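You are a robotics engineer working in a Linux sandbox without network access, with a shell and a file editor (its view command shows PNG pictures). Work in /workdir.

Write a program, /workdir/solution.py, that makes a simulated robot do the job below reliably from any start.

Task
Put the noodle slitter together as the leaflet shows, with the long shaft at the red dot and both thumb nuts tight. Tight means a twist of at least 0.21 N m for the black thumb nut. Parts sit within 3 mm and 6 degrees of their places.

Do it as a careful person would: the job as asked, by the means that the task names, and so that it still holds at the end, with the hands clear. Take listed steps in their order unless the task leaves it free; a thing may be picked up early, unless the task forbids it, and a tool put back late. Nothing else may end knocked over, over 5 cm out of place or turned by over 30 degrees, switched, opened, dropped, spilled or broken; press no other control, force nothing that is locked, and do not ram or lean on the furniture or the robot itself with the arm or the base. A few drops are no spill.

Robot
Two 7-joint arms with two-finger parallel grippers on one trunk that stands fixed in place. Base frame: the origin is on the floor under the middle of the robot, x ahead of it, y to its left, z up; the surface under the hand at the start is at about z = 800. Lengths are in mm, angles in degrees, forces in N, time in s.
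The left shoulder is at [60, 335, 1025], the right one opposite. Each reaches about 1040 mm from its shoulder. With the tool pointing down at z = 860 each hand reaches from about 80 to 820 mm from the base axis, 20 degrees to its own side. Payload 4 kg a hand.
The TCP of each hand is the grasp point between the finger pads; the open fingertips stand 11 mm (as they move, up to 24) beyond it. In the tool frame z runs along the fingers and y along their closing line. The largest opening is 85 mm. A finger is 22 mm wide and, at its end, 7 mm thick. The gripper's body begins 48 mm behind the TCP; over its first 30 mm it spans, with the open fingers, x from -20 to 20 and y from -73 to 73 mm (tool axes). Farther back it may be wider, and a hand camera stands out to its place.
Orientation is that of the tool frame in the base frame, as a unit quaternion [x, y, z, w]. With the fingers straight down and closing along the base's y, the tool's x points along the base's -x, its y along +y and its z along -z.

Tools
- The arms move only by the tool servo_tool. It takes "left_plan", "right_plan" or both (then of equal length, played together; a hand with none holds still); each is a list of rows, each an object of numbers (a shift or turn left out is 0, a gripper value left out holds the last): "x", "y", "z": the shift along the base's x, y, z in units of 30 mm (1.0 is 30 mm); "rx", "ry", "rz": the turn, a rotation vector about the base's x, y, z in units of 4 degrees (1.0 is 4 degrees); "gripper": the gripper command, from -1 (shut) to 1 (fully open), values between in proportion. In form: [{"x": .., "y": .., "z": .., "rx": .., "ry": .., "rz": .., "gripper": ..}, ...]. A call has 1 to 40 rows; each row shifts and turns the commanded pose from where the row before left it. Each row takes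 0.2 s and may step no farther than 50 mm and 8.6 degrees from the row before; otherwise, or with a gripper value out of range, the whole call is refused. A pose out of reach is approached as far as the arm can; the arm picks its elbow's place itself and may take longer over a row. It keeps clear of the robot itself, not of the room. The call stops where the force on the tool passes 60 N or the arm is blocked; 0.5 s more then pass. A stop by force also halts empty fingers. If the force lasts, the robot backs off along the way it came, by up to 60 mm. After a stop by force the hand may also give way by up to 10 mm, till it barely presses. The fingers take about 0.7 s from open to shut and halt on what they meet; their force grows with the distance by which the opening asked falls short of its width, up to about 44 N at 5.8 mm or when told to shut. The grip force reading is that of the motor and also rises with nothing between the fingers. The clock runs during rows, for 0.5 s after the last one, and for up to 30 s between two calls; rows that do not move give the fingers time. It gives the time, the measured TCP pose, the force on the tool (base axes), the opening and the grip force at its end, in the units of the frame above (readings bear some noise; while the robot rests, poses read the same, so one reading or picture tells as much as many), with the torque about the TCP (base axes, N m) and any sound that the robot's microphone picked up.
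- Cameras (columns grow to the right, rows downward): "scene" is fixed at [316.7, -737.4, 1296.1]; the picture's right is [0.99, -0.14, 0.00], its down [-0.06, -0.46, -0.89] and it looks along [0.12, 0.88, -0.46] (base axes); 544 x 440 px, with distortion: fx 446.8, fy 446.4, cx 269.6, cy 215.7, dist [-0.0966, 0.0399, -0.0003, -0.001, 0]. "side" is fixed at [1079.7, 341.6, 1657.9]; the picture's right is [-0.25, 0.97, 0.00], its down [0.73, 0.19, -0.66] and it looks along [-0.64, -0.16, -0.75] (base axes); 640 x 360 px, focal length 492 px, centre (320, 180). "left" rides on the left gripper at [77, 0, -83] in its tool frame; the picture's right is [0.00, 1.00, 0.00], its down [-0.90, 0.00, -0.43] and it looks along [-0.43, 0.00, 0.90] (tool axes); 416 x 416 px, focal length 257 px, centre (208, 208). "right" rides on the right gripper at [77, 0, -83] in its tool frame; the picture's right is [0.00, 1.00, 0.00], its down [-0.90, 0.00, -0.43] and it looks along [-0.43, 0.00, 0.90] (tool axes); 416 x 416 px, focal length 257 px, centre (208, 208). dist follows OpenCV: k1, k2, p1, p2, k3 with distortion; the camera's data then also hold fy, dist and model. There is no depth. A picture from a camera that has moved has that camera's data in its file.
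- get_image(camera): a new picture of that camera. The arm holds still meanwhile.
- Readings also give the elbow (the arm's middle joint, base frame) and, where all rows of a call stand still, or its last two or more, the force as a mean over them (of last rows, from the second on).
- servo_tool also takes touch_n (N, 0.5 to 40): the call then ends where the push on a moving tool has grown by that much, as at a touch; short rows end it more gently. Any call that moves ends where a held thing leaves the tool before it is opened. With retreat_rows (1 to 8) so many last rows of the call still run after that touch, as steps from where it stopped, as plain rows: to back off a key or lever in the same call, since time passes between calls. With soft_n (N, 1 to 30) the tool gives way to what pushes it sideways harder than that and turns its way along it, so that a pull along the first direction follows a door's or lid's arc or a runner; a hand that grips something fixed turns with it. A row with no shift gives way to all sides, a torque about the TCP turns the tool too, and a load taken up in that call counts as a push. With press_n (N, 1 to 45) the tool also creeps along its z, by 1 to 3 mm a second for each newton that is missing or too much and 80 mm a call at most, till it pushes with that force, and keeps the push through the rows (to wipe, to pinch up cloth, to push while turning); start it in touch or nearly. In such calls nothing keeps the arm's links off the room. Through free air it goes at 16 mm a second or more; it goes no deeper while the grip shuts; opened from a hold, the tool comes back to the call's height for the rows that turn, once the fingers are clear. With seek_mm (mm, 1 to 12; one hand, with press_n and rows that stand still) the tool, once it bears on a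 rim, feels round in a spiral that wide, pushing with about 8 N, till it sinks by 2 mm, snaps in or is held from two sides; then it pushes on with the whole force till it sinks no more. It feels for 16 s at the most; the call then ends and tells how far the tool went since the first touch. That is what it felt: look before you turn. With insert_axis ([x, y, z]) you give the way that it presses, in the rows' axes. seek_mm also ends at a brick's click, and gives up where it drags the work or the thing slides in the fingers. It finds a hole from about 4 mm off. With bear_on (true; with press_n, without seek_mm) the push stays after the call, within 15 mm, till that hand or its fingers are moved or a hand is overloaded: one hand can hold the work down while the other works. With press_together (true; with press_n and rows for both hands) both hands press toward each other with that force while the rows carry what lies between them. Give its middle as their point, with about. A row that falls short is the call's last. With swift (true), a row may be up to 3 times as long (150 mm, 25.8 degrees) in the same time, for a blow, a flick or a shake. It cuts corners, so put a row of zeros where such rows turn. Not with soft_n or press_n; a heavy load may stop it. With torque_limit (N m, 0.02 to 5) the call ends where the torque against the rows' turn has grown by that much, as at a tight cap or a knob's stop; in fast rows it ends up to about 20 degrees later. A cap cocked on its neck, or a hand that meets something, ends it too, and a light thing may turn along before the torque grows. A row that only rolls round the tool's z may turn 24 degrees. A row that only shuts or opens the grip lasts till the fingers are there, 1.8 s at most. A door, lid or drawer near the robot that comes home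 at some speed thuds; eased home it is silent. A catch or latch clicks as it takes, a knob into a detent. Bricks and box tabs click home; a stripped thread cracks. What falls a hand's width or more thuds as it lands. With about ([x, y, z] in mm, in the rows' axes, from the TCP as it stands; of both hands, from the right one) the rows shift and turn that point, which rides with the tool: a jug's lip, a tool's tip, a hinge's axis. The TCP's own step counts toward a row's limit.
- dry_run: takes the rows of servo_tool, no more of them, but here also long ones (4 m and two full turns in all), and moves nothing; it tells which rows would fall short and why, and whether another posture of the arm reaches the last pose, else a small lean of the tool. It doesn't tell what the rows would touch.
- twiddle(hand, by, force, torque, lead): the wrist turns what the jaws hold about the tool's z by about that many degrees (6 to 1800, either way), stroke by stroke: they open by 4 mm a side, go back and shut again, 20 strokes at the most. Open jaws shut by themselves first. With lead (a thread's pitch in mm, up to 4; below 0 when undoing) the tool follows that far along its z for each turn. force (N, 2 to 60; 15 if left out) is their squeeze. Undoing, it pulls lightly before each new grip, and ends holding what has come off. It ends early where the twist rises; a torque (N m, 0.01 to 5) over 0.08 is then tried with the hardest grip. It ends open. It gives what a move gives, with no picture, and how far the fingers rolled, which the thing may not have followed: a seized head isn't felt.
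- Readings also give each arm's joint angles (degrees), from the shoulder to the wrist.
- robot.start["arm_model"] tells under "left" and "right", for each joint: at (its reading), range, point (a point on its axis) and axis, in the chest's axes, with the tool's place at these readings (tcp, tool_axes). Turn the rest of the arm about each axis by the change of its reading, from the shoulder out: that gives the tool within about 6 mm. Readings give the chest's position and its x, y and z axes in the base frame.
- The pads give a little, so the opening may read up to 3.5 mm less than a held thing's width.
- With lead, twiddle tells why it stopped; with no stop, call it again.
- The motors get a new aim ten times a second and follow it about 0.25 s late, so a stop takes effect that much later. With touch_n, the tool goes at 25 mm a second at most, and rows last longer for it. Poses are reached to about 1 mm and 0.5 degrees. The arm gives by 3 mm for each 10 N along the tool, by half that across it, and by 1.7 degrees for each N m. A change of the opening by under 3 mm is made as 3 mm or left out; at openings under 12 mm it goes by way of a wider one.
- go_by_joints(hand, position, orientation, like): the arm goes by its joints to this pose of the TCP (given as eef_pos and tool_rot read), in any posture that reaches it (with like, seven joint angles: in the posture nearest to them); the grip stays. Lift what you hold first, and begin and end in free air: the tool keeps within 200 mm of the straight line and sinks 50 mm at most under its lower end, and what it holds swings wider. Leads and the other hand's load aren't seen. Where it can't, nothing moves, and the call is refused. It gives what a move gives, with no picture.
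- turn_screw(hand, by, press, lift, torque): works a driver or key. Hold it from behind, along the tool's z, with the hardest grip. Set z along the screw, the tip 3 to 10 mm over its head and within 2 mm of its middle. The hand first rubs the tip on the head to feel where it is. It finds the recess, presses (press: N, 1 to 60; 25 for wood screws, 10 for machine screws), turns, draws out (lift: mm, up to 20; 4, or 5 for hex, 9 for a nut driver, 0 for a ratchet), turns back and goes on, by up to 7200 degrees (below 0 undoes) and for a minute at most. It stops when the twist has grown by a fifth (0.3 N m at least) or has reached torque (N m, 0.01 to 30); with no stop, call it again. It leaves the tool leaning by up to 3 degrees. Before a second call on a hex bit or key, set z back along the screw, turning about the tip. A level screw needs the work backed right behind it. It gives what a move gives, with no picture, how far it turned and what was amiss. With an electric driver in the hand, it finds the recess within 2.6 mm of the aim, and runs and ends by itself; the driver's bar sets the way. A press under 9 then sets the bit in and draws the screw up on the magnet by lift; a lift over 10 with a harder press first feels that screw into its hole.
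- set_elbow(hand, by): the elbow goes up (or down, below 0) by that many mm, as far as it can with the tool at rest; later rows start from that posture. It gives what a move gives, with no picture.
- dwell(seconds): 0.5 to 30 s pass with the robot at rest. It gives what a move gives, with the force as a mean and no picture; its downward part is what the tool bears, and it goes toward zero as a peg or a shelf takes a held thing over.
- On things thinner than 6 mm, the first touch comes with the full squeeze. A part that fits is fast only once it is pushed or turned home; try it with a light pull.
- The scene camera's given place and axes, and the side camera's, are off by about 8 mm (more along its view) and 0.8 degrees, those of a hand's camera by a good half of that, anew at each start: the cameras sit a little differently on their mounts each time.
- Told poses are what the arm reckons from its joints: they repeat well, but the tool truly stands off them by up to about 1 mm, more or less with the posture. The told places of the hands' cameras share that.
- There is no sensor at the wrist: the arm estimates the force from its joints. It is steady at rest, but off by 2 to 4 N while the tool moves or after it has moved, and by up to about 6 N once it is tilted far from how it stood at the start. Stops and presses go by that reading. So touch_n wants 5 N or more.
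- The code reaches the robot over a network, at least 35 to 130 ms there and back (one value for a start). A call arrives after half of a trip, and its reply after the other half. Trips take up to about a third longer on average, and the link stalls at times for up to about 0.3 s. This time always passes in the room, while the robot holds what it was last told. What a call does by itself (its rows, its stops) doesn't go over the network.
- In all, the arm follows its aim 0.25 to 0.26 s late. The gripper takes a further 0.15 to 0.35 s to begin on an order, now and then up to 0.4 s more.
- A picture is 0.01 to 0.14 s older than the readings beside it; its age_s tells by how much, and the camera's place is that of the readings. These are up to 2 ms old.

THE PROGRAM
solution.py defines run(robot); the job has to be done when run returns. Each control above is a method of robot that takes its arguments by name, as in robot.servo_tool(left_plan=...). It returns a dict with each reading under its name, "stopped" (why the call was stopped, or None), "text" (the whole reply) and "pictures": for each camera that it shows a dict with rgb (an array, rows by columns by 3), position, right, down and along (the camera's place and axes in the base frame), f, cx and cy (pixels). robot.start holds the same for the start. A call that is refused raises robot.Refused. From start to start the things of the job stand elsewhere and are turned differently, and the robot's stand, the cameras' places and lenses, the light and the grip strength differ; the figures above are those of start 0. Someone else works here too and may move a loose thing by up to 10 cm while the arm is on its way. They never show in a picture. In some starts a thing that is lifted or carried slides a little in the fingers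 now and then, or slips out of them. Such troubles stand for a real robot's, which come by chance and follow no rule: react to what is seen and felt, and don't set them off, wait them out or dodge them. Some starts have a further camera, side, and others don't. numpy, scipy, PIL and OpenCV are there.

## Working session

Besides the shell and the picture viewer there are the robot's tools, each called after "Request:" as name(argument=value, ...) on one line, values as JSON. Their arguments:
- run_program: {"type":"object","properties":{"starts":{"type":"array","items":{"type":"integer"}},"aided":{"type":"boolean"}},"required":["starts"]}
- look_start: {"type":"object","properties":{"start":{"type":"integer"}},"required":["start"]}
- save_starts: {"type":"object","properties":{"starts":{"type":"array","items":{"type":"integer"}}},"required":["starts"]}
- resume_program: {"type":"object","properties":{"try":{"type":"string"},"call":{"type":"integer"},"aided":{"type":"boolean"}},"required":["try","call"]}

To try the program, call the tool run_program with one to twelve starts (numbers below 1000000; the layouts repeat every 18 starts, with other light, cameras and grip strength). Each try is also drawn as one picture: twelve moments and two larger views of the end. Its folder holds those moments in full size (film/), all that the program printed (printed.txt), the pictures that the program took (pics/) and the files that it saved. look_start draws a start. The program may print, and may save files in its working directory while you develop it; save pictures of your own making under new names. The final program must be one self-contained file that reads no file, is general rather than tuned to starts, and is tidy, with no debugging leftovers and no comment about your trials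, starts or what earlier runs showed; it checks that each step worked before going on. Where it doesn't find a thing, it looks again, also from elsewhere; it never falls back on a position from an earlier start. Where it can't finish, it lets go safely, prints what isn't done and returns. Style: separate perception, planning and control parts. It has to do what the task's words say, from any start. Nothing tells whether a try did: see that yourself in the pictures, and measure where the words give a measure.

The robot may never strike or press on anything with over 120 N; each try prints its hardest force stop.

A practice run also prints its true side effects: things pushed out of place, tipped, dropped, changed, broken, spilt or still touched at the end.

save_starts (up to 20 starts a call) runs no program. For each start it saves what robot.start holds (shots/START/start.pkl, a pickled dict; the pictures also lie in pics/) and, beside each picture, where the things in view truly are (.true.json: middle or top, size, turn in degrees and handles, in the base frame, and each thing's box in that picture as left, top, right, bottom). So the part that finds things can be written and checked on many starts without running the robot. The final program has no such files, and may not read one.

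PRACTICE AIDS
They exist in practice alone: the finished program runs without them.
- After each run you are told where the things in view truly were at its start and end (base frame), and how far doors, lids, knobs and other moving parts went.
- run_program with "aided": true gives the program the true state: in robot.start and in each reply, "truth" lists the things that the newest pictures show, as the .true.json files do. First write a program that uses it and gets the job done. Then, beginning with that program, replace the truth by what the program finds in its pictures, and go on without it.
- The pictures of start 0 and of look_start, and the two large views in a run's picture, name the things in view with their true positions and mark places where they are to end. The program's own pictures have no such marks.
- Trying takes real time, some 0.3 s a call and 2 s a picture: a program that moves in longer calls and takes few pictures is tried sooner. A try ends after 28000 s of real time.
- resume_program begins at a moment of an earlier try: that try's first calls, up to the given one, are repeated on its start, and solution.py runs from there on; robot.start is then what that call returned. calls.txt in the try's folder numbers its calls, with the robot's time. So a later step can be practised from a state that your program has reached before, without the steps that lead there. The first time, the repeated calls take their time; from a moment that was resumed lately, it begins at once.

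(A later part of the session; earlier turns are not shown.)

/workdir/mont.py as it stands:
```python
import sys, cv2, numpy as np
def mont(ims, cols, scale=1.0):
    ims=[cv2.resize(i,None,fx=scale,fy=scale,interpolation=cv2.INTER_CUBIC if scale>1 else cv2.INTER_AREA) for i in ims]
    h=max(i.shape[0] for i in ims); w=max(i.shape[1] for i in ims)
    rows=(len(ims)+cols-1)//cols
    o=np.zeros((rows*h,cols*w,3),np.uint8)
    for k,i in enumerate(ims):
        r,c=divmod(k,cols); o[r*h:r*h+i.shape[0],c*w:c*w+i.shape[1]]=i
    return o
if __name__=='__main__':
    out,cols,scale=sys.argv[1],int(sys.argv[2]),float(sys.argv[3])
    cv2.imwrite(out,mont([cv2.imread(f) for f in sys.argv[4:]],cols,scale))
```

View /workdir/v/a.png

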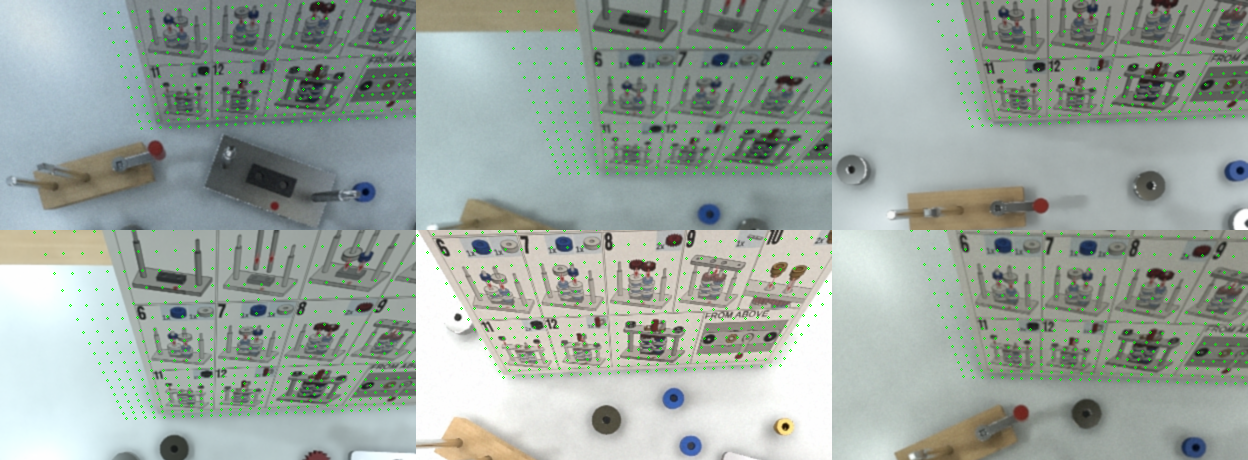

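```bash
cd /workdir && ls && ls src runs && wc -l src/*.py && cat src/a_head.py src/b_shapes.py
```

```text
dev.py
geo1.py
lib0.py
mont.py
pics
runs
shots
solution.py
src
start0
t1.py
t2.py
t3.py
v
runs:
002_start0
003_start0
004_start0
005_start5
006_start12
006_start5
006_start7
007_start12
007_start14
007_start17
007_start3
007_start5
007_start7

src:
a_head.py
arm0.py
b_shapes.py
c_see.py
   41 src/a_head.py
   53 src/arm0.py
  225 src/b_shapes.py
  397 src/c_see.py
  716 total
"""Assembles the noodle slitter as its leaflet shows.

The file has four parts: shapes of the things, perception, planning and control.
Lengths are in mm, angles in degrees and forces in N; places are in the robot's base frame.
"""
from dataclasses import dataclass, field

import cv2
import numpy as np
from scipy.optimize import least_squares
from scipy.spatial.transform import Rotation

UP = np.array([0.0, 0.0, 1.0])


class Trouble(Exception):
    """A step did not work out."""


def wrap(angle, period=360.0):
    """The angle brought to within half a period of zero."""
    return (angle + period / 2) % period - period / 2


def bearing(vector):
    return float(np.degrees(np.arctan2(vector[1], vector[0])))


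def heading(angle):
    return np.array([np.cos(np.radians(angle)), np.sin(np.radians(angle)), 0.0])


def turned(yaw):
    return Rotation.from_euler("z", yaw, degrees=True)


def span(a, b):
    """The level distance between two places."""
    return float(np.hypot(a[0] - b[0], a[1] - b[1]))


# ======================================================================================
# Shapes: each thing in its own frame, with z = 0 on its underside
# ======================================================================================

def segment(a, b, pitch):
    """Points along a straight edge, and its direction at each."""
    a, b = np.array(a, float), np.array(b, float)
    length = np.linalg.norm(b - a)
    count = max(1, int(length / pitch))
    steps = (np.arange(count) + 0.5)[:, None] / count
    return a + steps * (b - a), np.tile((b - a) / length, (count, 1))


def circle(x, y, z, radius, pitch):
    """Points round a level circle, and its direction at each."""
    angles = np.linspace(0, 2 * np.pi, max(16, int(2 * np.pi * radius / pitch)), endpoint=False)
    cos, sin, zero = np.cos(angles), np.sin(angles), np.zeros(len(angles))
    return np.c_[x + radius * cos, y + radius * sin, z + zero], np.c_[-sin, cos, zero]


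def crossing(start, step, low, high):
    """The stretch of each line start + t * step that lies between low and high."""
    step = np.where(np.abs(step) < 1e-9, 1e-9, step)
    a, b = (low - start) / step, (high - start) / step
    return np.minimum(a, b), np.maximum(a, b)


@dataclass
class Rod:
    """An upright cylinder; `shows` names which of its top, foot and sides make clean edges."""
    x: float
    y: float
    radius: float
    low: float
    high: float
    shows: str = "top foot sides"

    def edges(self, eye, pitch):
        found = [circle(self.x, self.y, z, self.radius, pitch)
                 for name, z in (("top", self.high), ("foot", self.low)) if name in self.shows]
        away = span(eye, (self.x, self.y))
        if "sides" in self.shows and away > 3 * self.radius:
            toward, spread = bearing(eye[:2] - [self.x, self.y]), np.degrees(np.arccos(self.radius / away))
            for angle in (toward - spread, toward + spread):
                foot = [self.x, self.y, self.low] + self.radius * heading(angle)
                found.append(segment(foot, foot + (self.high - self.low) * UP, 1.5 * pitch))
        return found

    def hides(self, points, eye, skin):
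        sight, start = eye - points, points[:, :2] - [self.x, self.y]
        enter, leave = crossing(points[:, 2], sight[:, 2], self.low - skin, self.high + skin)
        a = (sight[:, :2] ** 2).sum(1) + 1e-9
        b = (sight[:, :2] * start).sum(1)
        gap = b * b - a * ((start ** 2).sum(1) - (self.radius + skin) ** 2)
        root = np.sqrt(np.maximum(gap, 0))
        enter = np.maximum(np.maximum(enter, (-b - root) / a), 0)
        return (gap > 0) & (enter < np.minimum(np.minimum(leave, (-b + root) / a), 1))

    def hull(self):
        return np.vstack([circle(self.x, self.y, z, self.radius, 6)[0]
                          for z in np.linspace(self.low, self.high, 2 + int((self.high - self.low) / 10))])


@dataclass
class Block:
    """A box between two corners; its edges keep `trim` away from rounded corners."""
    low: tuple
    high: tuple
    shows: str = "top foot"
    trim: float = 0.0

    def rim(self, z, pitch, trim):
        (x0, y0, _), (x1, y1, _) = self.low, self.high
        return ([segment((x0 + trim, y, z), (x1 - trim, y, z), pitch) for y in (y0, y1)]
                + [segment((x, y0 + trim, z), (x, y1 - trim, z), pitch) for x in (x0, x1)])

    def edges(self, eye, pitch):
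        return [edge for name, z in (("top", self.high[2]), ("foot", self.low[2])) if name in self.shows
                for edge in self.rim(z, 1.5 * pitch, self.trim)]

    def hides(self, points, eye, skin):
        enter, leave = crossing(points, eye - points, np.array(self.low) - skin, np.array(self.high) + skin)
        return np.maximum(enter.max(1), 0) < np.minimum(leave.min(1), 1)

    def hull(self):
        counts = 2 + (np.subtract(self.high, self.low) / 10).astype(int)
        return np.stack(np.meshgrid(*map(np.linspace, self.low, self.high, counts)), -1).reshape(-1, 3)


class Marking:
    """Edges on a face, such as the mouth of a hole; they hide nothing."""

    def __init__(self, *curves):
        self.curves = list(curves)

    def edges(self, eye, pitch):
        return self.curves

    def hides(self, points, eye, skin):
        return np.zeros(len(points), bool)

    def hull(self):
        return np.zeros((0, 3))


def spot(x, y, z, radius):
    return Marking(circle(x, y, z, radius, 1.5))


def square(z, side):
    return Marking(*Block((-side / 2, -side / 2, z), (side / 2, side / 2, z)).rim(z, 1.5, 0.5))


def teeth(z):
    flanks = []
    for angle in np.arange(0, 360, TOOTH_PITCH):
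        for side in (-1, 1):
            flanks.append(segment(18.4 * heading(angle + side * 4.9) + z * UP,
                                  21.6 * heading(angle + side * 2.0) + z * UP, 1.5))
    return Marking(*flanks)


TOOTH_PITCH = 20.0
DISC_HEIGHT = 12.0
BASE_TOP, SOCKET_TOP, SHOULDER_TOP, STUD_TOP = 12.0, 24.0, 101.0, 129.0
SOCKET_X = {"long shaft": 20.0, "short shaft": -20.0}
POST_X = (75.0, -75.0)
RED_DOT = (20.0, -34.0)
LEAFLET_SIZE = (440.0, 310.0)
RACK_TOP = 26.0
RACK_PLACES = {"short shaft": (-60.0, 0.0, 6.0), "long shaft": (-10.0, 0.0, 6.0), "crank": (50.0, 0.0, 26.0)}
HEIGHT = {"ring": 12.0, "spacer": 12.0, "gear": 12.0, "bush": 16.0, "nut": 16.0, "plate": 10.0,
          "short shaft": 109.0, "long shaft": 129.0, "crank": 25.0, "frame": BASE_TOP, "rack": RACK_TOP}
WIDTH = {"ring": 46.0, "spacer": 32.0, "gear": 44.0, "bush": 24.0, "nut": 30.0, "plate": 40.0,
         "short shaft": 12.0, "long shaft": 12.0, "crank": 22.0}
SHAPES = {
    "ring": [Rod(0, 0, 23, 0, 12), spot(0, 0, 12, 6.6)],
    "spacer": [Rod(0, 0, 16, 0, 12), spot(0, 0, 12, 6.5)],
    "gear": [Rod(0, 0, 18, 0, 12, ""), teeth(12), spot(0, 0, 12, 6.5)],
    "bush": [Rod(0, 0, 12, 8, 16), Rod(0, 0, 9, 0, 8, "foot"), spot(0, 0, 16, 6.5)],
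    "nut": [Rod(0, 0, 14.6, 4, 16), spot(0, 0, 16, 4.2)],
    "plate": [Block((-92, -20, 0), (92, 20, 10), trim=8),
              *[spot(x, 0, 10, 9.3) for x in SOCKET_X.values()], *[spot(x, 0, 10, 4.6) for x in POST_X]],
    "short shaft": [Rod(0, 0, 6, 0, 107, "sides"), Rod(0, 0, 4, 107, 109, "top")],
    "long shaft": [Rod(0, 0, 6, 0, 107, "sides"), Block((-4, -4, 107), (4, 4, 128), ""), square(129, 5.5)],
    "crank": [Rod(0, 0, 11, 0, 25, "top sides"), square(25, 9), Block((12, -6, 17), (52, 6, 23), "top", 1),
              Rod(60, 0, 9, 23, 58, "top sides")],
    "frame": [Block((-95, -45, 0), (95, 45, BASE_TOP), "top"), Block((-36, -15, BASE_TOP), (36, 15, SOCKET_TOP)),
              spot(*RED_DOT, BASE_TOP, 7), *[spot(x, 0, SOCKET_TOP, 6.4) for x in SOCKET_X.values()],
              *[Rod(x, 0, 7, BASE_TOP, SHOULDER_TOP, "top sides") for x in POST_X],
              *[Rod(x, 0, 4, SHOULDER_TOP, STUD_TOP, "sides") for x in POST_X]],
    "rack": [Block((-85, -30, 0), (85, 30, RACK_TOP))],
}


@dataclass(eq=False)
class Body:
    """A thing of a known shape at a place."""
    kind: str
    pos: np.ndarray
    rot: Rotation = field(default_factory=Rotation.identity)

    @property
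    def yaw(self):
        return bearing(self.rot.apply([1, 0, 0]))

    @property
    def tilt(self):
        return float(np.degrees(np.arccos(np.clip(self.rot.apply(UP)[2], -1, 1))))

    @property
    def top(self):
        return self.at((0, 0, HEIGHT[self.kind]))

    def at(self, points):
        return self.rot.apply(points) + self.pos

    def local(self, points):
        return self.rot.inv().apply(np.asarray(points, float) - self.pos)

    def copy(self):
        return Body(self.kind, self.pos.copy(), self.rot)

    def hides(self, points, eye, skin):
        points, eye = self.local(points), self.local(eye)
        return np.any([piece.hides(points, eye, skin) for piece in SHAPES[self.kind]], axis=0)

    def edges(self, eye, pitch=2.0):
        """The points of its edges that face the eye, and the edges' directions."""
        curves = [curve for piece in SHAPES[self.kind] for curve in piece.edges(self.local(eye), pitch)]
        points = self.at(np.vstack([curve[0] for curve in curves]))
        directions = self.rot.apply(np.vstack([curve[1] for curve in curves]))
        facing = ~self.hides(points, eye, -0.2)
        return points[facing], directions[facing]

    def hull(self):
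        return self.at(np.vstack([piece.hull() for piece in SHAPES[self.kind]]))


FINGERS_DOWN = Rotation.from_quat([0, 1, 0, 0])
CAMERA_AXES = Rotation.from_euler("ZYX", [90, 0, -25.5], degrees=True).as_matrix()


def attitude(yaw, lean=0.0):
    """The tool pointing down, its camera looking toward `yaw`, its fingers leaning that way by `lean`."""
    return Rotation.from_euler("ZY", [yaw, -lean], degrees=True) * FINGERS_DOWN


def fingertip(opening):
    """How far the fingertips stand beyond the TCP."""
    return float(np.interp(opening, [0, 21, 32, 42, 53, 64, 75, 85], [24.3, 24.1, 23.5, 22.3, 20.6, 17.8, 14.5, 11]))


def hand_outline(opening):
    """Corners of the convex pieces of the hand that its camera sees, in the tool frame."""
    tip, half = fingertip(opening), opening / 2
    pieces = [[(x, y, z) for x in (-16, 16) for y in (-35, 35) for z in (-48, -58)]]
    for side in (-1, 1):
        pad = ((half, tip - 1), (half + 7, tip - 1), (half + 12, tip - 14), (half + 15, tip - 38), (half, tip - 38))
        pieces.append([(x, side * y, z) for x in (-10.5, 10.5) for y, z in pad])
        links = ((14, half, tip - 38), (14, half + 26, tip - 34), (20, 75, -58), (20, half / 2, -58))
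        pieces.append([(front * x, side * y, z) for front in (-1, 1) for x, y, z in links])
    return [np.array(piece, float) for piece in pieces]
```

```bash
cd /workdir && cat src/c_see.py
```

```text
# ======================================================================================
# Perception
# ======================================================================================

class View:
    """A hand camera's picture, placed with the correction `mount` (shift, then turn, in camera axes)."""

    def __init__(self, picture, mount, tool_pos, opening):
        self.rgb = cv2.GaussianBlur(np.asarray(picture["rgb"], np.float32), (0, 0), 0.6)
        self.tone = np.log(self.rgb + 40)
        self.focal = picture["f"]
        self.centre = np.array([picture["cx"], picture["cy"]]) - 0.5
        self.told_eye = np.array(picture["position"], float)
        self.told_axes = Rotation.from_matrix(
            np.column_stack([picture[name] for name in ("right", "down", "along")])).as_matrix()
        self.tool_rot = Rotation.from_matrix(self.told_axes @ CAMERA_AXES.T)
        self.tool_pos, self.opening = np.array(tool_pos, float), opening
        self.remount(mount)

    def remount(self, mount):
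        self.eye = self.told_eye + self.told_axes @ mount[:3]
        self.axes = self.told_axes @ Rotation.from_rotvec(mount[3:]).as_matrix()
        self.maps = {}

    def project(self, points):
        local = (points - self.eye) @ self.axes
        return local[..., :2] / np.maximum(local[..., 2:], 1.0) * self.focal + self.centre

    def ray(self, pixels):
        flat = (np.asarray(pixels, float) - self.centre) / self.focal
        return np.concatenate([flat, np.ones_like(flat[..., :1])], -1) @ self.axes.T

    @property
    def clear(self):
        """1 where the picture shows the room, 0 on the hand and at the border."""
        if "clear" not in self.maps:
            mask = np.zeros(self.rgb.shape[:2], np.uint8)
            mask[1:-1, 1:-1] = 1
            for piece in hand_outline(self.opening):
                corners = self.project(self.tool_pos + self.tool_rot.apply(piece))
                cv2.fillConvexPoly(mask, cv2.convexHull(corners.round().astype(np.int32)), 0)
            self.maps["clear"] = cv2.erode(mask, np.ones((7, 7), np.uint8)).astype(np.float32)
        return self.maps["clear"]

    @property
    def colours(self):
        """Per pixel, from 0 to 1: how blue, red, yellow and dark it is beside the white table."""
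        if "colours" not in self.maps:
            pixels = self.rgb[self.clear > 0][::7]
            grey = pixels[np.ptp(pixels, axis=1) < 0.3 * pixels.max(1)]
            grey = grey if len(grey) > 100 else pixels
            white = np.median(grey[grey.sum(1) >= np.median(grey.sum(1))], axis=0)
            r, g, b = np.moveaxis(self.rgb / white, 2, 0)
            level = np.maximum(np.maximum(r, g), b) + 0.08
            self.maps["colours"] = np.dstack([
                ramp((b - r) / level, 0.15, 0.35),
                ramp((r - g) / level, 0.2, 0.35) * ramp((g - b) / level, 0.25, 0.12),
                ramp((g - b) / level, 0.1, 0.2) * ramp((r - g) / level, -0.05, 0.02),
                ramp(level, 0.65, 0.45) * ramp(np.abs(r - b) / level, 0.25, 0.15)]).astype(np.float32)
        return self.maps["colours"]

    def sample(self, image, pixels):
        pixels = np.asarray(pixels, np.float32)
        grid = pixels if pixels.ndim == 3 else pixels[None]
        values = cv2.remap(image, grid[..., 0], grid[..., 1], cv2.INTER_LINEAR, borderMode=cv2.BORDER_CONSTANT)
        return values if pixels.ndim == 3 else values[0]


BLUE, RED, YELLOW, DARK = range(4)


def ramp(value, start, end):
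    return np.clip((value - start) / (end - start), 0, 1)


# ---- Fitting shapes to the edges in pictures ------------------------------------------

def visible_edges(body, view, others):
    """The body's edge points that the view shows, their pixels, and the normals in the picture."""
    points, directions = body.edges(view.eye)
    pixels = view.project(points)
    shown = (view.sample(view.clear, pixels) > 0.99) & ((points - view.eye) @ view.axes[:, 2] > 20)
    for other in others:
        if other is not body and shown.any() and span(other.pos, body.pos) < 300:
            shown &= ~other.hides(points, view.eye, -0.2 if span(other.pos, body.pos) < 100 else 1.0)
    along = view.project(points + 0.1 * directions) - pixels
    along /= np.linalg.norm(along, axis=1, keepdims=True) + 1e-12
    return points[shown], pixels[shown], np.c_[-along[:, 1], along[:, 0]][shown]


def nearest_edges(view, pixels, normals, reach):
    """For each pixel the offset along its normal to the likeliest edge, and how plain that edge is."""
    offsets = np.arange(-2 * reach - 1.5, 2 * reach + 1.6, 0.5)
    line = pixels[:, None] + offsets[None, :, None] * normals[:, None]
    aside = np.c_[normals[:, 1], -normals[:, 0]][:, None]
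    profile = sum(view.sample(view.tone, line + shift * aside) for shift in (-0.8, 0, 0.8)) / 3
    slope = np.linalg.norm(profile[:, 2:] - profile[:, :-2], axis=2)
    slope *= view.sample(view.clear, line)[:, 1:-1] > 0.99
    before, middle, after = slope[:, :-2], slope[:, 1:-1], slope[:, 2:]
    plain = middle ** 2 / (middle ** 2 + 0.07 ** 2)
    merit = ((middle >= before) & (middle > after)) * plain * middle ** 0.3
    merit = merit * np.exp(-0.5 * (offsets[2:-2] / reach) ** 2)
    rows, best = np.arange(len(pixels)), merit.argmax(1)
    a, b, c = before[rows, best], middle[rows, best], after[rows, best]
    offset = offsets[2:-2][best] + 0.25 * np.clip((a - c) / np.minimum(a - 2 * b + c, -1e-6), -1, 1)
    return offset, plain[rows, best] * (merit[rows, best] > 0)


def edge_equations(body, view, others, reach):
    """Offsets to the seen edges, their weights, and their slopes by the body's pose and the camera's mount."""
    points, pixels, normals = visible_edges(body, view, others)
    if len(points) < 8:
        return None
    offset, plain = nearest_edges(view, pixels, normals, reach)
    local = (points - view.eye) @ view.axes
    slope = np.c_[normals, -(normals * local[:, :2]).sum(1) / local[:, 2]] * view.focal / local[:, 2:]
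    in_room = slope @ view.axes.T
    by_pose = np.c_[in_room, np.cross(points - body.top, in_room)]
    by_mount = np.c_[-slope, np.cross(slope, local)]
    return offset, plain / (1 + (offset / (0.6 * reach)) ** 2), by_pose, by_mount


def shift_body(body, step):
    pivot, turn = body.top, Rotation.from_rotvec(step[3:])
    body.pos, body.rot = pivot + step[:3] + turn.apply(body.pos - pivot), turn * body.rot


def fit(body, views, leeway, others=(), reaches=(4, 3, 2, 1.5, 1, 1)):
    """Moves the body onto its edges and tells how well they match.

    `leeway` holds the expected errors: along x, y and z, then about x, y and z."""
    scale = np.r_[leeway[:3], np.radians(leeway[3:])]
    moved = np.zeros(6)
    for reach in reaches:
        normal, pull = np.eye(6), -moved
        for view in views:
            equations = edge_equations(body, view, others, reach)
            if equations:
                offset, weight, slopes = equations[0], equations[1], equations[2] * scale
                normal += slopes.T @ (slopes * weight[:, None])
                pull = pull + slopes.T @ (offset * weight)
        step = np.linalg.solve(normal, pull)
        moved += step
        shift_body(body, step * scale)
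    return match(body, views, others)


def match(body, views, others=()):
    """The share of the body's visible edges that the pictures bear out."""
    marks = []
    for view in views:
        _, pixels, normals = visible_edges(body, view, others)
        if len(pixels) >= 8:
            offset, plain = nearest_edges(view, pixels, normals, 1.0)
            marks.append(plain * np.exp(-0.5 * (offset / 0.8) ** 2))
    return float(np.concatenate(marks).mean()) if marks else 0.0


ON_TABLE = (10, 10, 0, 0, 0, 10)


# ---- Searching a level plane for shapes -----------------------------------------------

class Plan:
    """Several views merged on the level plane at height z, as seen from above."""

    def __init__(self, views, low, high, z, cell):
        self.low, self.cell, self.z = np.array(low[:2], float), cell, z
        xs, ys = np.meshgrid(np.arange(low[0], high[0], cell), np.arange(low[1], high[1], cell))
        grid = np.dstack([xs, ys, np.full(xs.shape, z)])
        self.edges = np.zeros(xs.shape + (2,), np.float32)
        self.colours = np.zeros(xs.shape + (4,), np.float32)
        total = np.zeros(xs.shape, np.float32)
        for view in views:
            pixels = view.project(grid)
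            sight = grid - view.eye
            steep = -sight[..., 2] / np.linalg.norm(sight, axis=2)
            clear = cv2.erode(view.sample(view.clear, pixels), np.ones((3, 3), np.uint8)) > 0.99
            weight = (clear * (sight @ view.axes[:, 2] > 20) * (steep > 0.55) * steep ** 6).astype(np.float32)
            tone = view.sample(view.tone, pixels)
            gx, gy = (cv2.Sobel(tone, cv2.CV_32F, dx, 1 - dx, scale=1 / 8) for dx in (1, 0))
            xx, yy, xy = (gx * gx).sum(2), (gy * gy).sum(2), (gx * gy).sum(2)
            self.edges += np.dstack([xx - yy, 2 * xy]) * (weight / (xx + yy + 0.04 ** 2))[..., None]
            self.colours += view.sample(view.colours, pixels) * weight[..., None]
            total += weight
        self.seen = total > 0
        self.edges /= total[..., None] + 1e-6
        self.colours /= total[..., None] + 1e-6

    def places(self, cells):
        return self.low + self.cell * np.asarray(cells, float)

    def keep_to(self, outline):
        """Leaves what lies outside the convex outline out of all searches."""
        inside = np.zeros(self.seen.shape, np.uint8)
        cv2.fillConvexPoly(inside, ((outline - self.low) / self.cell).round().astype(np.int32), 1)
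        self.seen &= inside > 0
        return self

    def offsets(self, radius):
        steps = np.arange(-int(radius / self.cell + 2), int(radius / self.cell + 2) + 1) * self.cell
        return np.meshgrid(steps, steps)

    def mean(self, colour, mask):
        kernel = mask.astype(np.float32) / mask.sum()
        return cv2.filter2D(self.colours[..., colour], -1, kernel, borderType=cv2.BORDER_CONSTANT)

    def band(self, colour, inner, outer):
        """Everywhere, the share of the colour between two radii."""
        radius = np.hypot(*self.offsets(outer))
        return self.mean(colour, (radius >= inner) & (radius <= outer))

    def outline(self, curves, yaw=0.0):
        """Everywhere, how well edges run along these curves, turned by yaw."""
        points, directions = (turned(yaw).apply(np.vstack(part)) for part in zip(*curves))
        size = len(self.offsets(np.abs(points[:, :2]).max())[0])
        cells = (points[:, :2] / self.cell).round().astype(int) + size // 2
        double = 2 * np.arctan2(directions[:, 1], directions[:, 0])
        score = 0
        for layer, values in enumerate((-np.cos(double), -np.sin(double))):
            kernel = np.zeros((size, size), np.float32)
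            np.add.at(kernel, (cells[:, 1], cells[:, 0]), values / len(values))
            score = score + cv2.filter2D(self.edges[..., layer], -1, kernel, borderType=cv2.BORDER_CONSTANT)
        return score

    def peaks(self, score, least, apart=25.0):
        """Places and values of the score's peaks, best first."""
        score, found = score * self.seen, []
        while len(found) < 20 and score.max() > least:
            row, column = np.unravel_index(score.argmax(), score.shape)
            found.append((np.r_[self.places([column, row]), self.z], float(score.max())))
            cv2.circle(score, (int(column), int(row)), int(apart / self.cell), 0, -1)
        return found


def disc_score(plan, kind):
    """Everywhere, from 0 to 1: how much it looks like the top of a round part of this kind."""
    radius = WIDTH[kind] / 2
    if kind == "ring":
        rim, bore = (plan.outline([circle(0, 0, 0, r, 0.5)]) for r in (radius, 6.6))
        return 0.8 * rim + 0.4 * bore - sum(plan.band(colour, 9, 18) for colour in (BLUE, RED, YELLOW))
    colour, inner = {"spacer": (BLUE, 8), "gear": (RED, 8), "bush": (YELLOW, 7), "nut": (DARK, 0)}[kind]
    inside = plan.band(colour, inner, min(radius - 1, 18))
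    return inside - 1.5 * plan.band(colour, radius + 4, radius + 8)


def find_discs(plan, kind, least=0.45):
    return [(Body(kind, place - HEIGHT[kind] * UP), score)
            for place, score in plan.peaks(disc_score(plan, kind), least)]


def find_oblong(plan, kind):
    """The likeliest poses of the frame, the plate or the rack, up to half a turn."""
    curves = [curve for piece in SHAPES[kind] for curve in piece.edges(UP * 1e3, 1.0)
              if np.allclose(curve[0][:, 2], HEIGHT[kind])]
    best, best_yaw = np.full(plan.seen.shape, -1, np.float32), np.zeros(plan.seen.shape)
    xs, ys = plan.offsets(115)
    for yaw in np.arange(0, 180, 3.0):
        score = plan.outline(curves, yaw)
        if kind != "plate":
            along, across = (np.abs(xs * np.cos(a) + ys * np.sin(a)) for a in np.radians([yaw, yaw + 90]))
            colour, length, breadth = (DARK, 36, 15) if kind == "frame" else (YELLOW, 85, 30)
            beyond = np.maximum(along - length, across - breadth)
            contrast = plan.mean(colour, beyond < -1) - plan.mean(colour, (beyond > 8) & (beyond < 20))
            score = 0.7 * score + 0.4 * contrast
        best_yaw[score > best] = yaw
        best = np.maximum(best, score)
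    found = []
    for place, score in plan.peaks(best, 0.3, 60)[:4]:
        column, row = ((place[:2] - plan.low) / plan.cell).round().astype(int)
        found.append((Body(kind, place - HEIGHT[kind] * UP, turned(best_yaw[row, column])), score))
    return found


def colour_at(views, point, colour):
    """How strongly the views show the colour at a point."""
    pixels = [(view, view.project(point[None])) for view in views]
    values = [view.sample(view.colours, pixel)[0, colour] for view, pixel in pixels
              if view.sample(view.clear, pixel)[0] > 0.99]
    return float(np.mean(values)) if values else 0.0


def find_table(views, table):
    """The outline of the table top, as far as it lies in the work space."""
    plan = Plan(views, WORK_LOW, WORK_HIGH, table, 4.0)
    white = (plan.seen & (plan.colours.sum(2) < 0.25)).astype(np.uint8)
    white = cv2.morphologyEx(white, cv2.MORPH_OPEN, np.ones((7, 7), np.uint8))
    outlines = cv2.findContours(white, cv2.RETR_EXTERNAL, cv2.CHAIN_APPROX_SIMPLE)[0]
    if not outlines:
        raise Trouble("the table is not in view")
    return plan.places(cv2.convexHull(max(outlines, key=cv2.contourArea))[:, 0])


def textured_points(views):
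    """Places of the features that two views agree on."""
    sift, matcher = cv2.SIFT_create(contrastThreshold=0.02), cv2.BFMatcher()
    features = [sift.detectAndCompute(view.rgb.mean(2).astype(np.uint8), view.clear.astype(np.uint8))
                for view in views]
    features = [(view, *found) for view, found in zip(views, features) if len(found[0]) > 2]
    places = [np.zeros((0, 3))]
    for k, (one, keys_one, looks_one) in enumerate(features):
        for other, keys_other, looks_other in features[:k]:
            pairs = [a for a, b in matcher.knnMatch(looks_one, looks_other, k=2) if a.distance < 0.8 * b.distance]
            if not pairs:
                continue
            a = one.ray([keys_one[pair.queryIdx].pt for pair in pairs])
            b = other.ray([keys_other[pair.trainIdx].pt for pair in pairs])
            normal, base = np.cross(a, b), other.eye - one.eye
            size = np.linalg.norm(normal, axis=1) + 1e-9
            depth = (np.cross(base, b) * normal).sum(1) / size ** 2
            good = (np.abs(normal @ base) / size < 2) & (size > 0.15) & (depth > 80) & (depth < 700)
            places.append(one.eye + depth[good, None] * a[good])
    return np.vstack(places)


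def find_leaflet(views, table):
    """Points that cover the leaflet on its sloping stand, or None."""
    points = textured_points(views)
    points = points[points[:, 2] > table + 10]
    if len(points) < 20:
        return None
    trios = points[np.random.default_rng(0).integers(len(points), size=(600, 3))]
    normals = np.cross(trios[:, 1] - trios[:, 0], trios[:, 2] - trios[:, 0])
    normals /= np.linalg.norm(normals, axis=1, keepdims=True) + 1e-9
    on_plane = np.abs(np.einsum("tk,tpk->tp", normals, points[None] - trios[:, :1])) < 3
    on_plane &= ((np.abs(normals[:, 2]) > 0.2) & (np.abs(normals[:, 2]) < 0.8))[:, None]
    points = points[on_plane[on_plane.sum(1).argmax()]]
    if len(points) < 20:
        return None
    middle = points.mean(0)
    normal = np.linalg.svd(points - middle, full_matrices=False)[2][2]
    across = np.cross(UP, normal) / np.hypot(normal[0], normal[1])
    slope = np.cross(normal, across)
    sideways = (points - middle) @ across
    near = sideways[np.abs(sideways - np.median(sideways)) < LEAFLET_SIZE[0] * 0.8]
    foot = middle + across * np.percentile(near, [2, 98]).mean() + slope * (table - middle[2]) / slope[2]
    return np.array([foot + across * a + slope * np.sign(slope[2]) * b
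                     for a in np.linspace(-0.5, 0.5, 30) * LEAFLET_SIZE[0]
                     for b in np.linspace(0, 1, 22) * LEAFLET_SIZE[1]])


# ---- Calibrating a hand camera --------------------------------------------------------

MOUNT_LEEWAY = np.r_[5.0, 5.0, 9.0, np.radians([0.6, 0.6, 0.6])]
WORK_LOW, WORK_HIGH = (150, -520), (920, 820)


def rough_mount(views, table):
    """A first estimate of the camera's mount, from the coloured parts that several views show."""
    places, sightings = [], []
    for view in views:
        view.remount(np.zeros(6))
        plan = Plan([view], view.eye - 330, view.eye + 330, table + DISC_HEIGHT, 1.5)
        for kind in ("spacer", "gear"):
            for body, _ in find_discs(plan, kind, 0.55):
                index = next((k for k, place in enumerate(places) if span(place, body.pos) < 30), len(places))
                if index == len(places):
                    places.append(body.top)
                sightings.append((view, index, view.project(body.top)))

    def errors(values):
        for view in views:
            view.remount(values[:6] * MOUNT_LEEWAY)
        points = np.c_[values[7:].reshape(-1, 2), np.full(len(places), table + DISC_HEIGHT + 10 * values[6])]
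        return np.concatenate([values[:7]] + [view.project(points[k]) - pixel for view, k, pixel in sightings])

    start = np.r_[np.zeros(7), np.ravel([place[:2] for place in places])]
    values = least_squares(errors, start, loss="soft_l1").x
    errors(values)
    return values[:6] * MOUNT_LEEWAY, table + 10 * values[6]


def refine_mount(mount, views, bodies, table_leeway):
    """Fits the mount, the bodies on the table and the table's height to all views; gives mount and rise."""
    mount, rise = mount.copy(), 0.0
    scale = np.r_[MOUNT_LEEWAY, table_leeway, np.tile([10, 10, 0.2], len(bodies))]
    tall = [body for body in bodies if body.kind in ("frame", "rack")]
    for reach in (2, 1.5, 1, 1, 1):
        normal, pull = np.diag(1 / scale ** 2), -np.r_[mount, rise, np.zeros(3 * len(bodies))] / scale ** 2
        for k, body in enumerate(bodies):
            columns = np.r_[0:7, 7 + 3 * k:10 + 3 * k]
            for view in views:
                equations = edge_equations(body, view, tall, reach)
                if equations:
                    offset, weight, by_pose, by_mount = equations
                    slopes = np.c_[by_mount, by_pose[:, [2, 0, 1, 5]]]
                    normal[np.ix_(columns, columns)] += slopes.T @ (slopes * weight[:, None])
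                    pull[columns] += slopes.T @ (offset * weight)
        step = np.linalg.solve(normal, pull)
        mount, rise = mount + step[:6], rise + step[6]
        for view in views:
            view.remount(mount)
        for body, (x, y, yaw) in zip(bodies, step[7:].reshape(-1, 3)):
            shift_body(body, np.array([x, y, step[6], 0, 0, yaw]))
    return mount, rise
```

```bash
cd /workdir && cat src/arm0.py dev.py t1.py; cat solution.py | tail -60
```

```text
import numpy as np, cv2
from scipy.spatial.transform import Rotation
DOWN = Rotation.from_quat([0, 1, 0, 0])
SHOULDER = {"left": np.array([60.0, 335.0, 1025.0]), "right": np.array([60.0, -335.0, 1025.0])}
def wrap(angle, period=360.0):
    return (angle + period / 2) % period - period / 2
def bearing(v):
    return float(np.degrees(np.arctan2(v[1], v[0])))
def attitude(yaw, lean=0.0):
    return Rotation.from_euler("ZY", [yaw, -lean], degrees=True) * DOWN
class Arm:
    def __init__(self, robot, side):
        self.robot, self.side = robot, side
        self.note(robot.start); self.sync()
    def note(self, reply):
        self.reply = reply
        self.pos = np.array(reply[self.side + "_eef_pos"], float)
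        self.rot = Rotation.from_quat(reply[self.side + "_tool_rot"])
        self.width = reply[self.side + "_gripper_width"]
        self.force = np.array(reply[self.side + "_ft_force"], float)
        self.joints = reply[self.side + "_joint angles"]
        return reply
    def sync(self):
        self.aim, self.aim_rot = self.pos.copy(), self.rot
        yaw, pitch, _ = (self.rot * DOWN.inv()).as_euler("ZYX", degrees=True)
        az=bearing(self.pos - SHOULDER[self.side])
        self.yaw, self.lean = az + (yaw - az) % 360, -pitch
    def home(self, pos, yaw=180, lean=0):
        self.note(self.robot.go_by_joints(hand=self.side, position=list(map(float,pos)), orientation=list(attitude(yaw,lean).as_quat()), like=[-10, 10, 0, 85, 0, 85, 0]))
        self.sync()
    def go(self, pos, yaw=None, lean=None, grip=None, step=45.0, rest=0, **options):
        pos=np.array(pos,float)
        az=bearing(pos - SHOULDER[self.side])
        yaw = self.yaw if yaw is None else az + (yaw - az) % 360
        lean = self.lean if lean is None else lean
        turn = np.hypot(yaw - self.yaw, lean - self.lean)
        n = int(max(1, np.ceil(np.linalg.norm(pos - self.aim) / step), np.ceil(turn / 7.5)))
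        rows, last = [], self.aim_rot
        for t in np.arange(1, n + 1) / n:
            rot = attitude(self.yaw + t * (yaw - self.yaw), self.lean + t * (lean - self.lean))
            values = np.r_[(pos - self.aim) / n / 30, (rot * last.inv()).as_rotvec(degrees=True) / 4]
            rows.append(dict(zip(("x", "y", "z", "rx", "ry", "rz"), map(float, values))))
            last = rot
        if grip is not None: rows[0]["gripper"] = grip
        rows += [{}] * rest
        for k in range(0, len(rows), 40):
            reply = self.note(self.robot.servo_tool(**{self.side + "_plan": rows[k:k + 40]}, **options))
            if reply["stopped"]:
                self.sync(); return reply
        self.aim, self.aim_rot, self.yaw, self.lean = pos, last, yaw, lean
        return reply
    def picture(self):
        return self.robot.get_image(camera=self.side)["pictures"][self.side]
import json, glob, numpy as np, cv2
from scipy.spatial.transform import Rotation as Rot
np.set_printoptions(precision=2,suppress=True,linewidth=200)
def load(path):
    d=json.load(open(path[:-4]+'.json'))
    for k in ('position','right','down','along'): d[k]=np.array(d[k])
    d['rgb']=cv2.imread(path)[...,::-1].copy(); d['path']=path
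    return d
def grid(img,x0,y0,x1,y1,s=8,step=10):
    c=cv2.resize(img[y0:y1,x0:x1,::-1],None,fx=s,fy=s,interpolation=cv2.INTER_CUBIC)
    for x in range((x0//step+1)*step,x1,step):
        X=int((x-x0+.5)*s); cv2.line(c,(X,0),(X,8),(0,255,255),1); cv2.putText(c,str(x),(X-12,20),0,.35,(0,255,255))
    for y in range((y0//step+1)*step,y1,step):
        Y=int((y-y0+.5)*s); cv2.line(c,(0,Y),(8,Y),(0,255,255),1); cv2.putText(c,str(y),(10,Y+4),0,.35,(0,255,255))
    return c
import pickle, time
from mont import mont
def lib(*names):
    import sys, types
    src=''.join(open(f).read() for f in (names or sorted(glob.glob('/workdir/src/[a-z]_*.py'))))
    open('/tmp/sol_lib.py','w').write(src)
    sys.path.insert(0,'/tmp'); import importlib; return importlib.import_module('sol_lib')
def truth(s):
    return json.load(open(f'/workdir/shots/{s%18}/pics/000_scene.true.json'))['things']
def overlay(S,view,bodies,s=2,others=None,crop=None,mask=False):
    im=cv2.resize(view.rgb[...,::-1].clip(0,255).astype(np.uint8),None,fx=s,fy=s,interpolation=cv2.INTER_CUBIC)
    if mask:
        m=cv2.resize(view.clear,None,fx=s,fy=s)<0.5; im[m,1]=np.minimum(im[m,1].astype(int)+50,255)
    for b in bodies:
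        _,px,_=S.visible_edges(b,view,bodies if others is None else others)
        for p in px: cv2.circle(im,tuple(((p+.5)*s*16-8).round().astype(int)),12,(0,255,0),-1,cv2.LINE_AA,4)
    if crop is not None:
        c=((view.project(crop[0])+.5)*s).astype(int); r=crop[1]
        im=cv2.copyMakeBorder(im,r,r,r,r,0); c=np.clip(c,0,int(416*s)); im=im[c[1]:c[1]+2*r,c[0]:c[0]+2*r]
    return im
from dev import *
S=lib()
ims=[];lf=[]
for f in sorted(glob.glob('runs/007*/views.pkl')):
    s=int(f.split('start')[1].split('/')[0]); P=pickle.load(open(f,'rb')); T=truth(s)
    t0=time.time()
    V={h:[S.View(p,np.zeros(6),p['tcp'],85) for p in P if p['side']==h] for h in ('left','right')}
    m,table=S.rough_mount(V['left'],800); m2,t2=S.rough_mount(V['right'],800)
    A=V['left']+V['right']; B=[]
    out=S.find_table(A,table)
    pl={h:S.Plan(A,S.WORK_LOW,S.WORK_HIGH,table+h,2).keep_to(out) for h in (12,16,26)}
    print(s,time.time()-t0)
    for kind,h in (('frame',12),('rack',26),('plate',12)):
        c=S.find_oblong(pl[h],kind); print('  ',kind,[(round(sc,2)) for b,sc in c],end='')
    for kind,n,h in (('ring',5,12),('bush',2,16),('nut',2,16)):
        c=S.find_discs(pl[h],kind,0.25); print('  ',kind,[round(sc,2) for b,sc in c[:n]],[round(sc,2) for b,sc in c[n:n+1]],end='')
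    print(time.time()-t0)
    m,t,B=pickle.load(open(f'v/cal{s}.pkl','rb'))
    for v in V['left']: v.remount(m)
    L=S.find_leaflet(V['left'],t); print('  leaf',L[0],L[21],L[-22],time.time()-t0)
    v=V['left'][-1]; im=v.rgb[...,::-1].astype(np.uint8).copy()
    lf.append(P[-1]['rgb'][130:,:,::-1][::-1,::-1])
    v=V['left'][2]; im=v.rgb[...,::-1].astype(np.uint8).copy()
    for p in v.project(L): cv2.circle(im,tuple(p.astype(int)),1,(0,255,0))
    ims.append(im[:230])
    v=V['left'][5]; im=v.rgb[...,::-1].astype(np.uint8).copy()
    cv2.polylines(im,[v.project(np.c_[out,np.full(len(out),800)]).astype(np.int32)],True,(0,0,255))
cv2.imwrite('v/a.png',mont(ims,3)); cv2.imwrite('v/b.png',mont(lf,2,1.8))
    def __init__(self, robot, side):
        self.robot, self.side = robot, side
        self.note(robot.start); self.sync()
    def note(self, reply):
        self.reply = reply
        self.pos = np.array(reply[self.side + "_eef_pos"], float)
        self.rot = Rotation.from_quat(reply[self.side + "_tool_rot"])
        self.width = reply[self.side + "_gripper_width"]
        self.force = np.array(reply[self.side + "_ft_force"], float)
        self.joints = reply[self.side + "_joint angles"]
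        return reply
    def sync(self):
        self.aim, self.aim_rot = self.pos.copy(), self.rot
        yaw, pitch, _ = (self.rot * DOWN.inv()).as_euler("ZYX", degrees=True)
        az=bearing(self.pos - SHOULDER[self.side])
        self.yaw, self.lean = az + (yaw - az) % 360, -pitch
    def home(self, pos, yaw=180, lean=0):
        self.note(self.robot.go_by_joints(hand=self.side, position=list(map(float,pos)), orientation=list(attitude(yaw,lean).as_quat()), like=[-10, 10, 0, 85, 0, 85, 0]))
        self.sync()
    def go(self, pos, yaw=None, lean=None, grip=None, step=45.0, rest=0, **options):
        pos=np.array(pos,float)
        az=bearing(pos - SHOULDER[self.side])
        yaw = self.yaw if yaw is None else az + (yaw - az) % 360
        lean = self.lean if lean is None else lean
        turn = np.hypot(yaw - self.yaw, lean - self.lean)
        n = int(max(1, np.ceil(np.linalg.norm(pos - self.aim) / step), np.ceil(turn / 7.5)))
        rows, last = [], self.aim_rot
        for t in np.arange(1, n + 1) / n:
            rot = attitude(self.yaw + t * (yaw - self.yaw), self.lean + t * (lean - self.lean))
            values = np.r_[(pos - self.aim) / n / 30, (rot * last.inv()).as_rotvec(degrees=True) / 4]
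            rows.append(dict(zip(("x", "y", "z", "rx", "ry", "rz"), map(float, values))))
            last = rot
        if grip is not None: rows[0]["gripper"] = grip
        rows += [{}] * rest
        for k in range(0, len(rows), 40):
            reply = self.note(self.robot.servo_tool(**{self.side + "_plan": rows[k:k + 40]}, **options))
            if reply["stopped"]:
                self.sync(); return reply
        self.aim, self.aim_rot, self.yaw, self.lean = pos, last, yaw, lean
        return reply
    def picture(self):
        return self.robot.get_image(camera=self.side)["pictures"][self.side]
import pickle
def run(robot):
    L,R=Arm(robot,'left'),Arm(robot,'right')
    out=[]
    def shot(a,p,yaw,lean):
        r=a.go(p,yaw,lean,rest=2)
        pic=a.picture(); pic['tcp']=a.pos; pic['rot']=a.rot.as_quat(); pic['side']=a.side; pic['joints']=a.joints
        if r['stopped'] or np.linalg.norm(a.pos-p)>3: print('off',a.side,p,a.pos,r['stopped'])
        out.append(pic)
    R.home([400,-400,1100]); L.note(R.reply); L.sync()
    L.home([400,400,1100])
    shot(R,[330,-280,1100],180,-25);shot(R,[590,-280,1100],180,-25)
    shot(R,[400,-120,1010],90,0);shot(R,[400,-120,1010],180,0);shot(R,[400,-120,1010],290,0)
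    R.go([330,-480,1120],180,0)
    for p in ([330,560,1100],[590,560,1100],[590,280,1100],[590,0,1100],[330,0,1100],[330,280,1100]): shot(L,p,180,-25)
    shot(L,[420,200,1000],290,0);shot(L,[420,200,1000],200,0);shot(L,[420,200,1000],110,0);shot(L,[420,200,1000],20,0)
    shot(L,[560,200,1030],15,25)
    pickle.dump(out,open('views.pkl','wb'))
```

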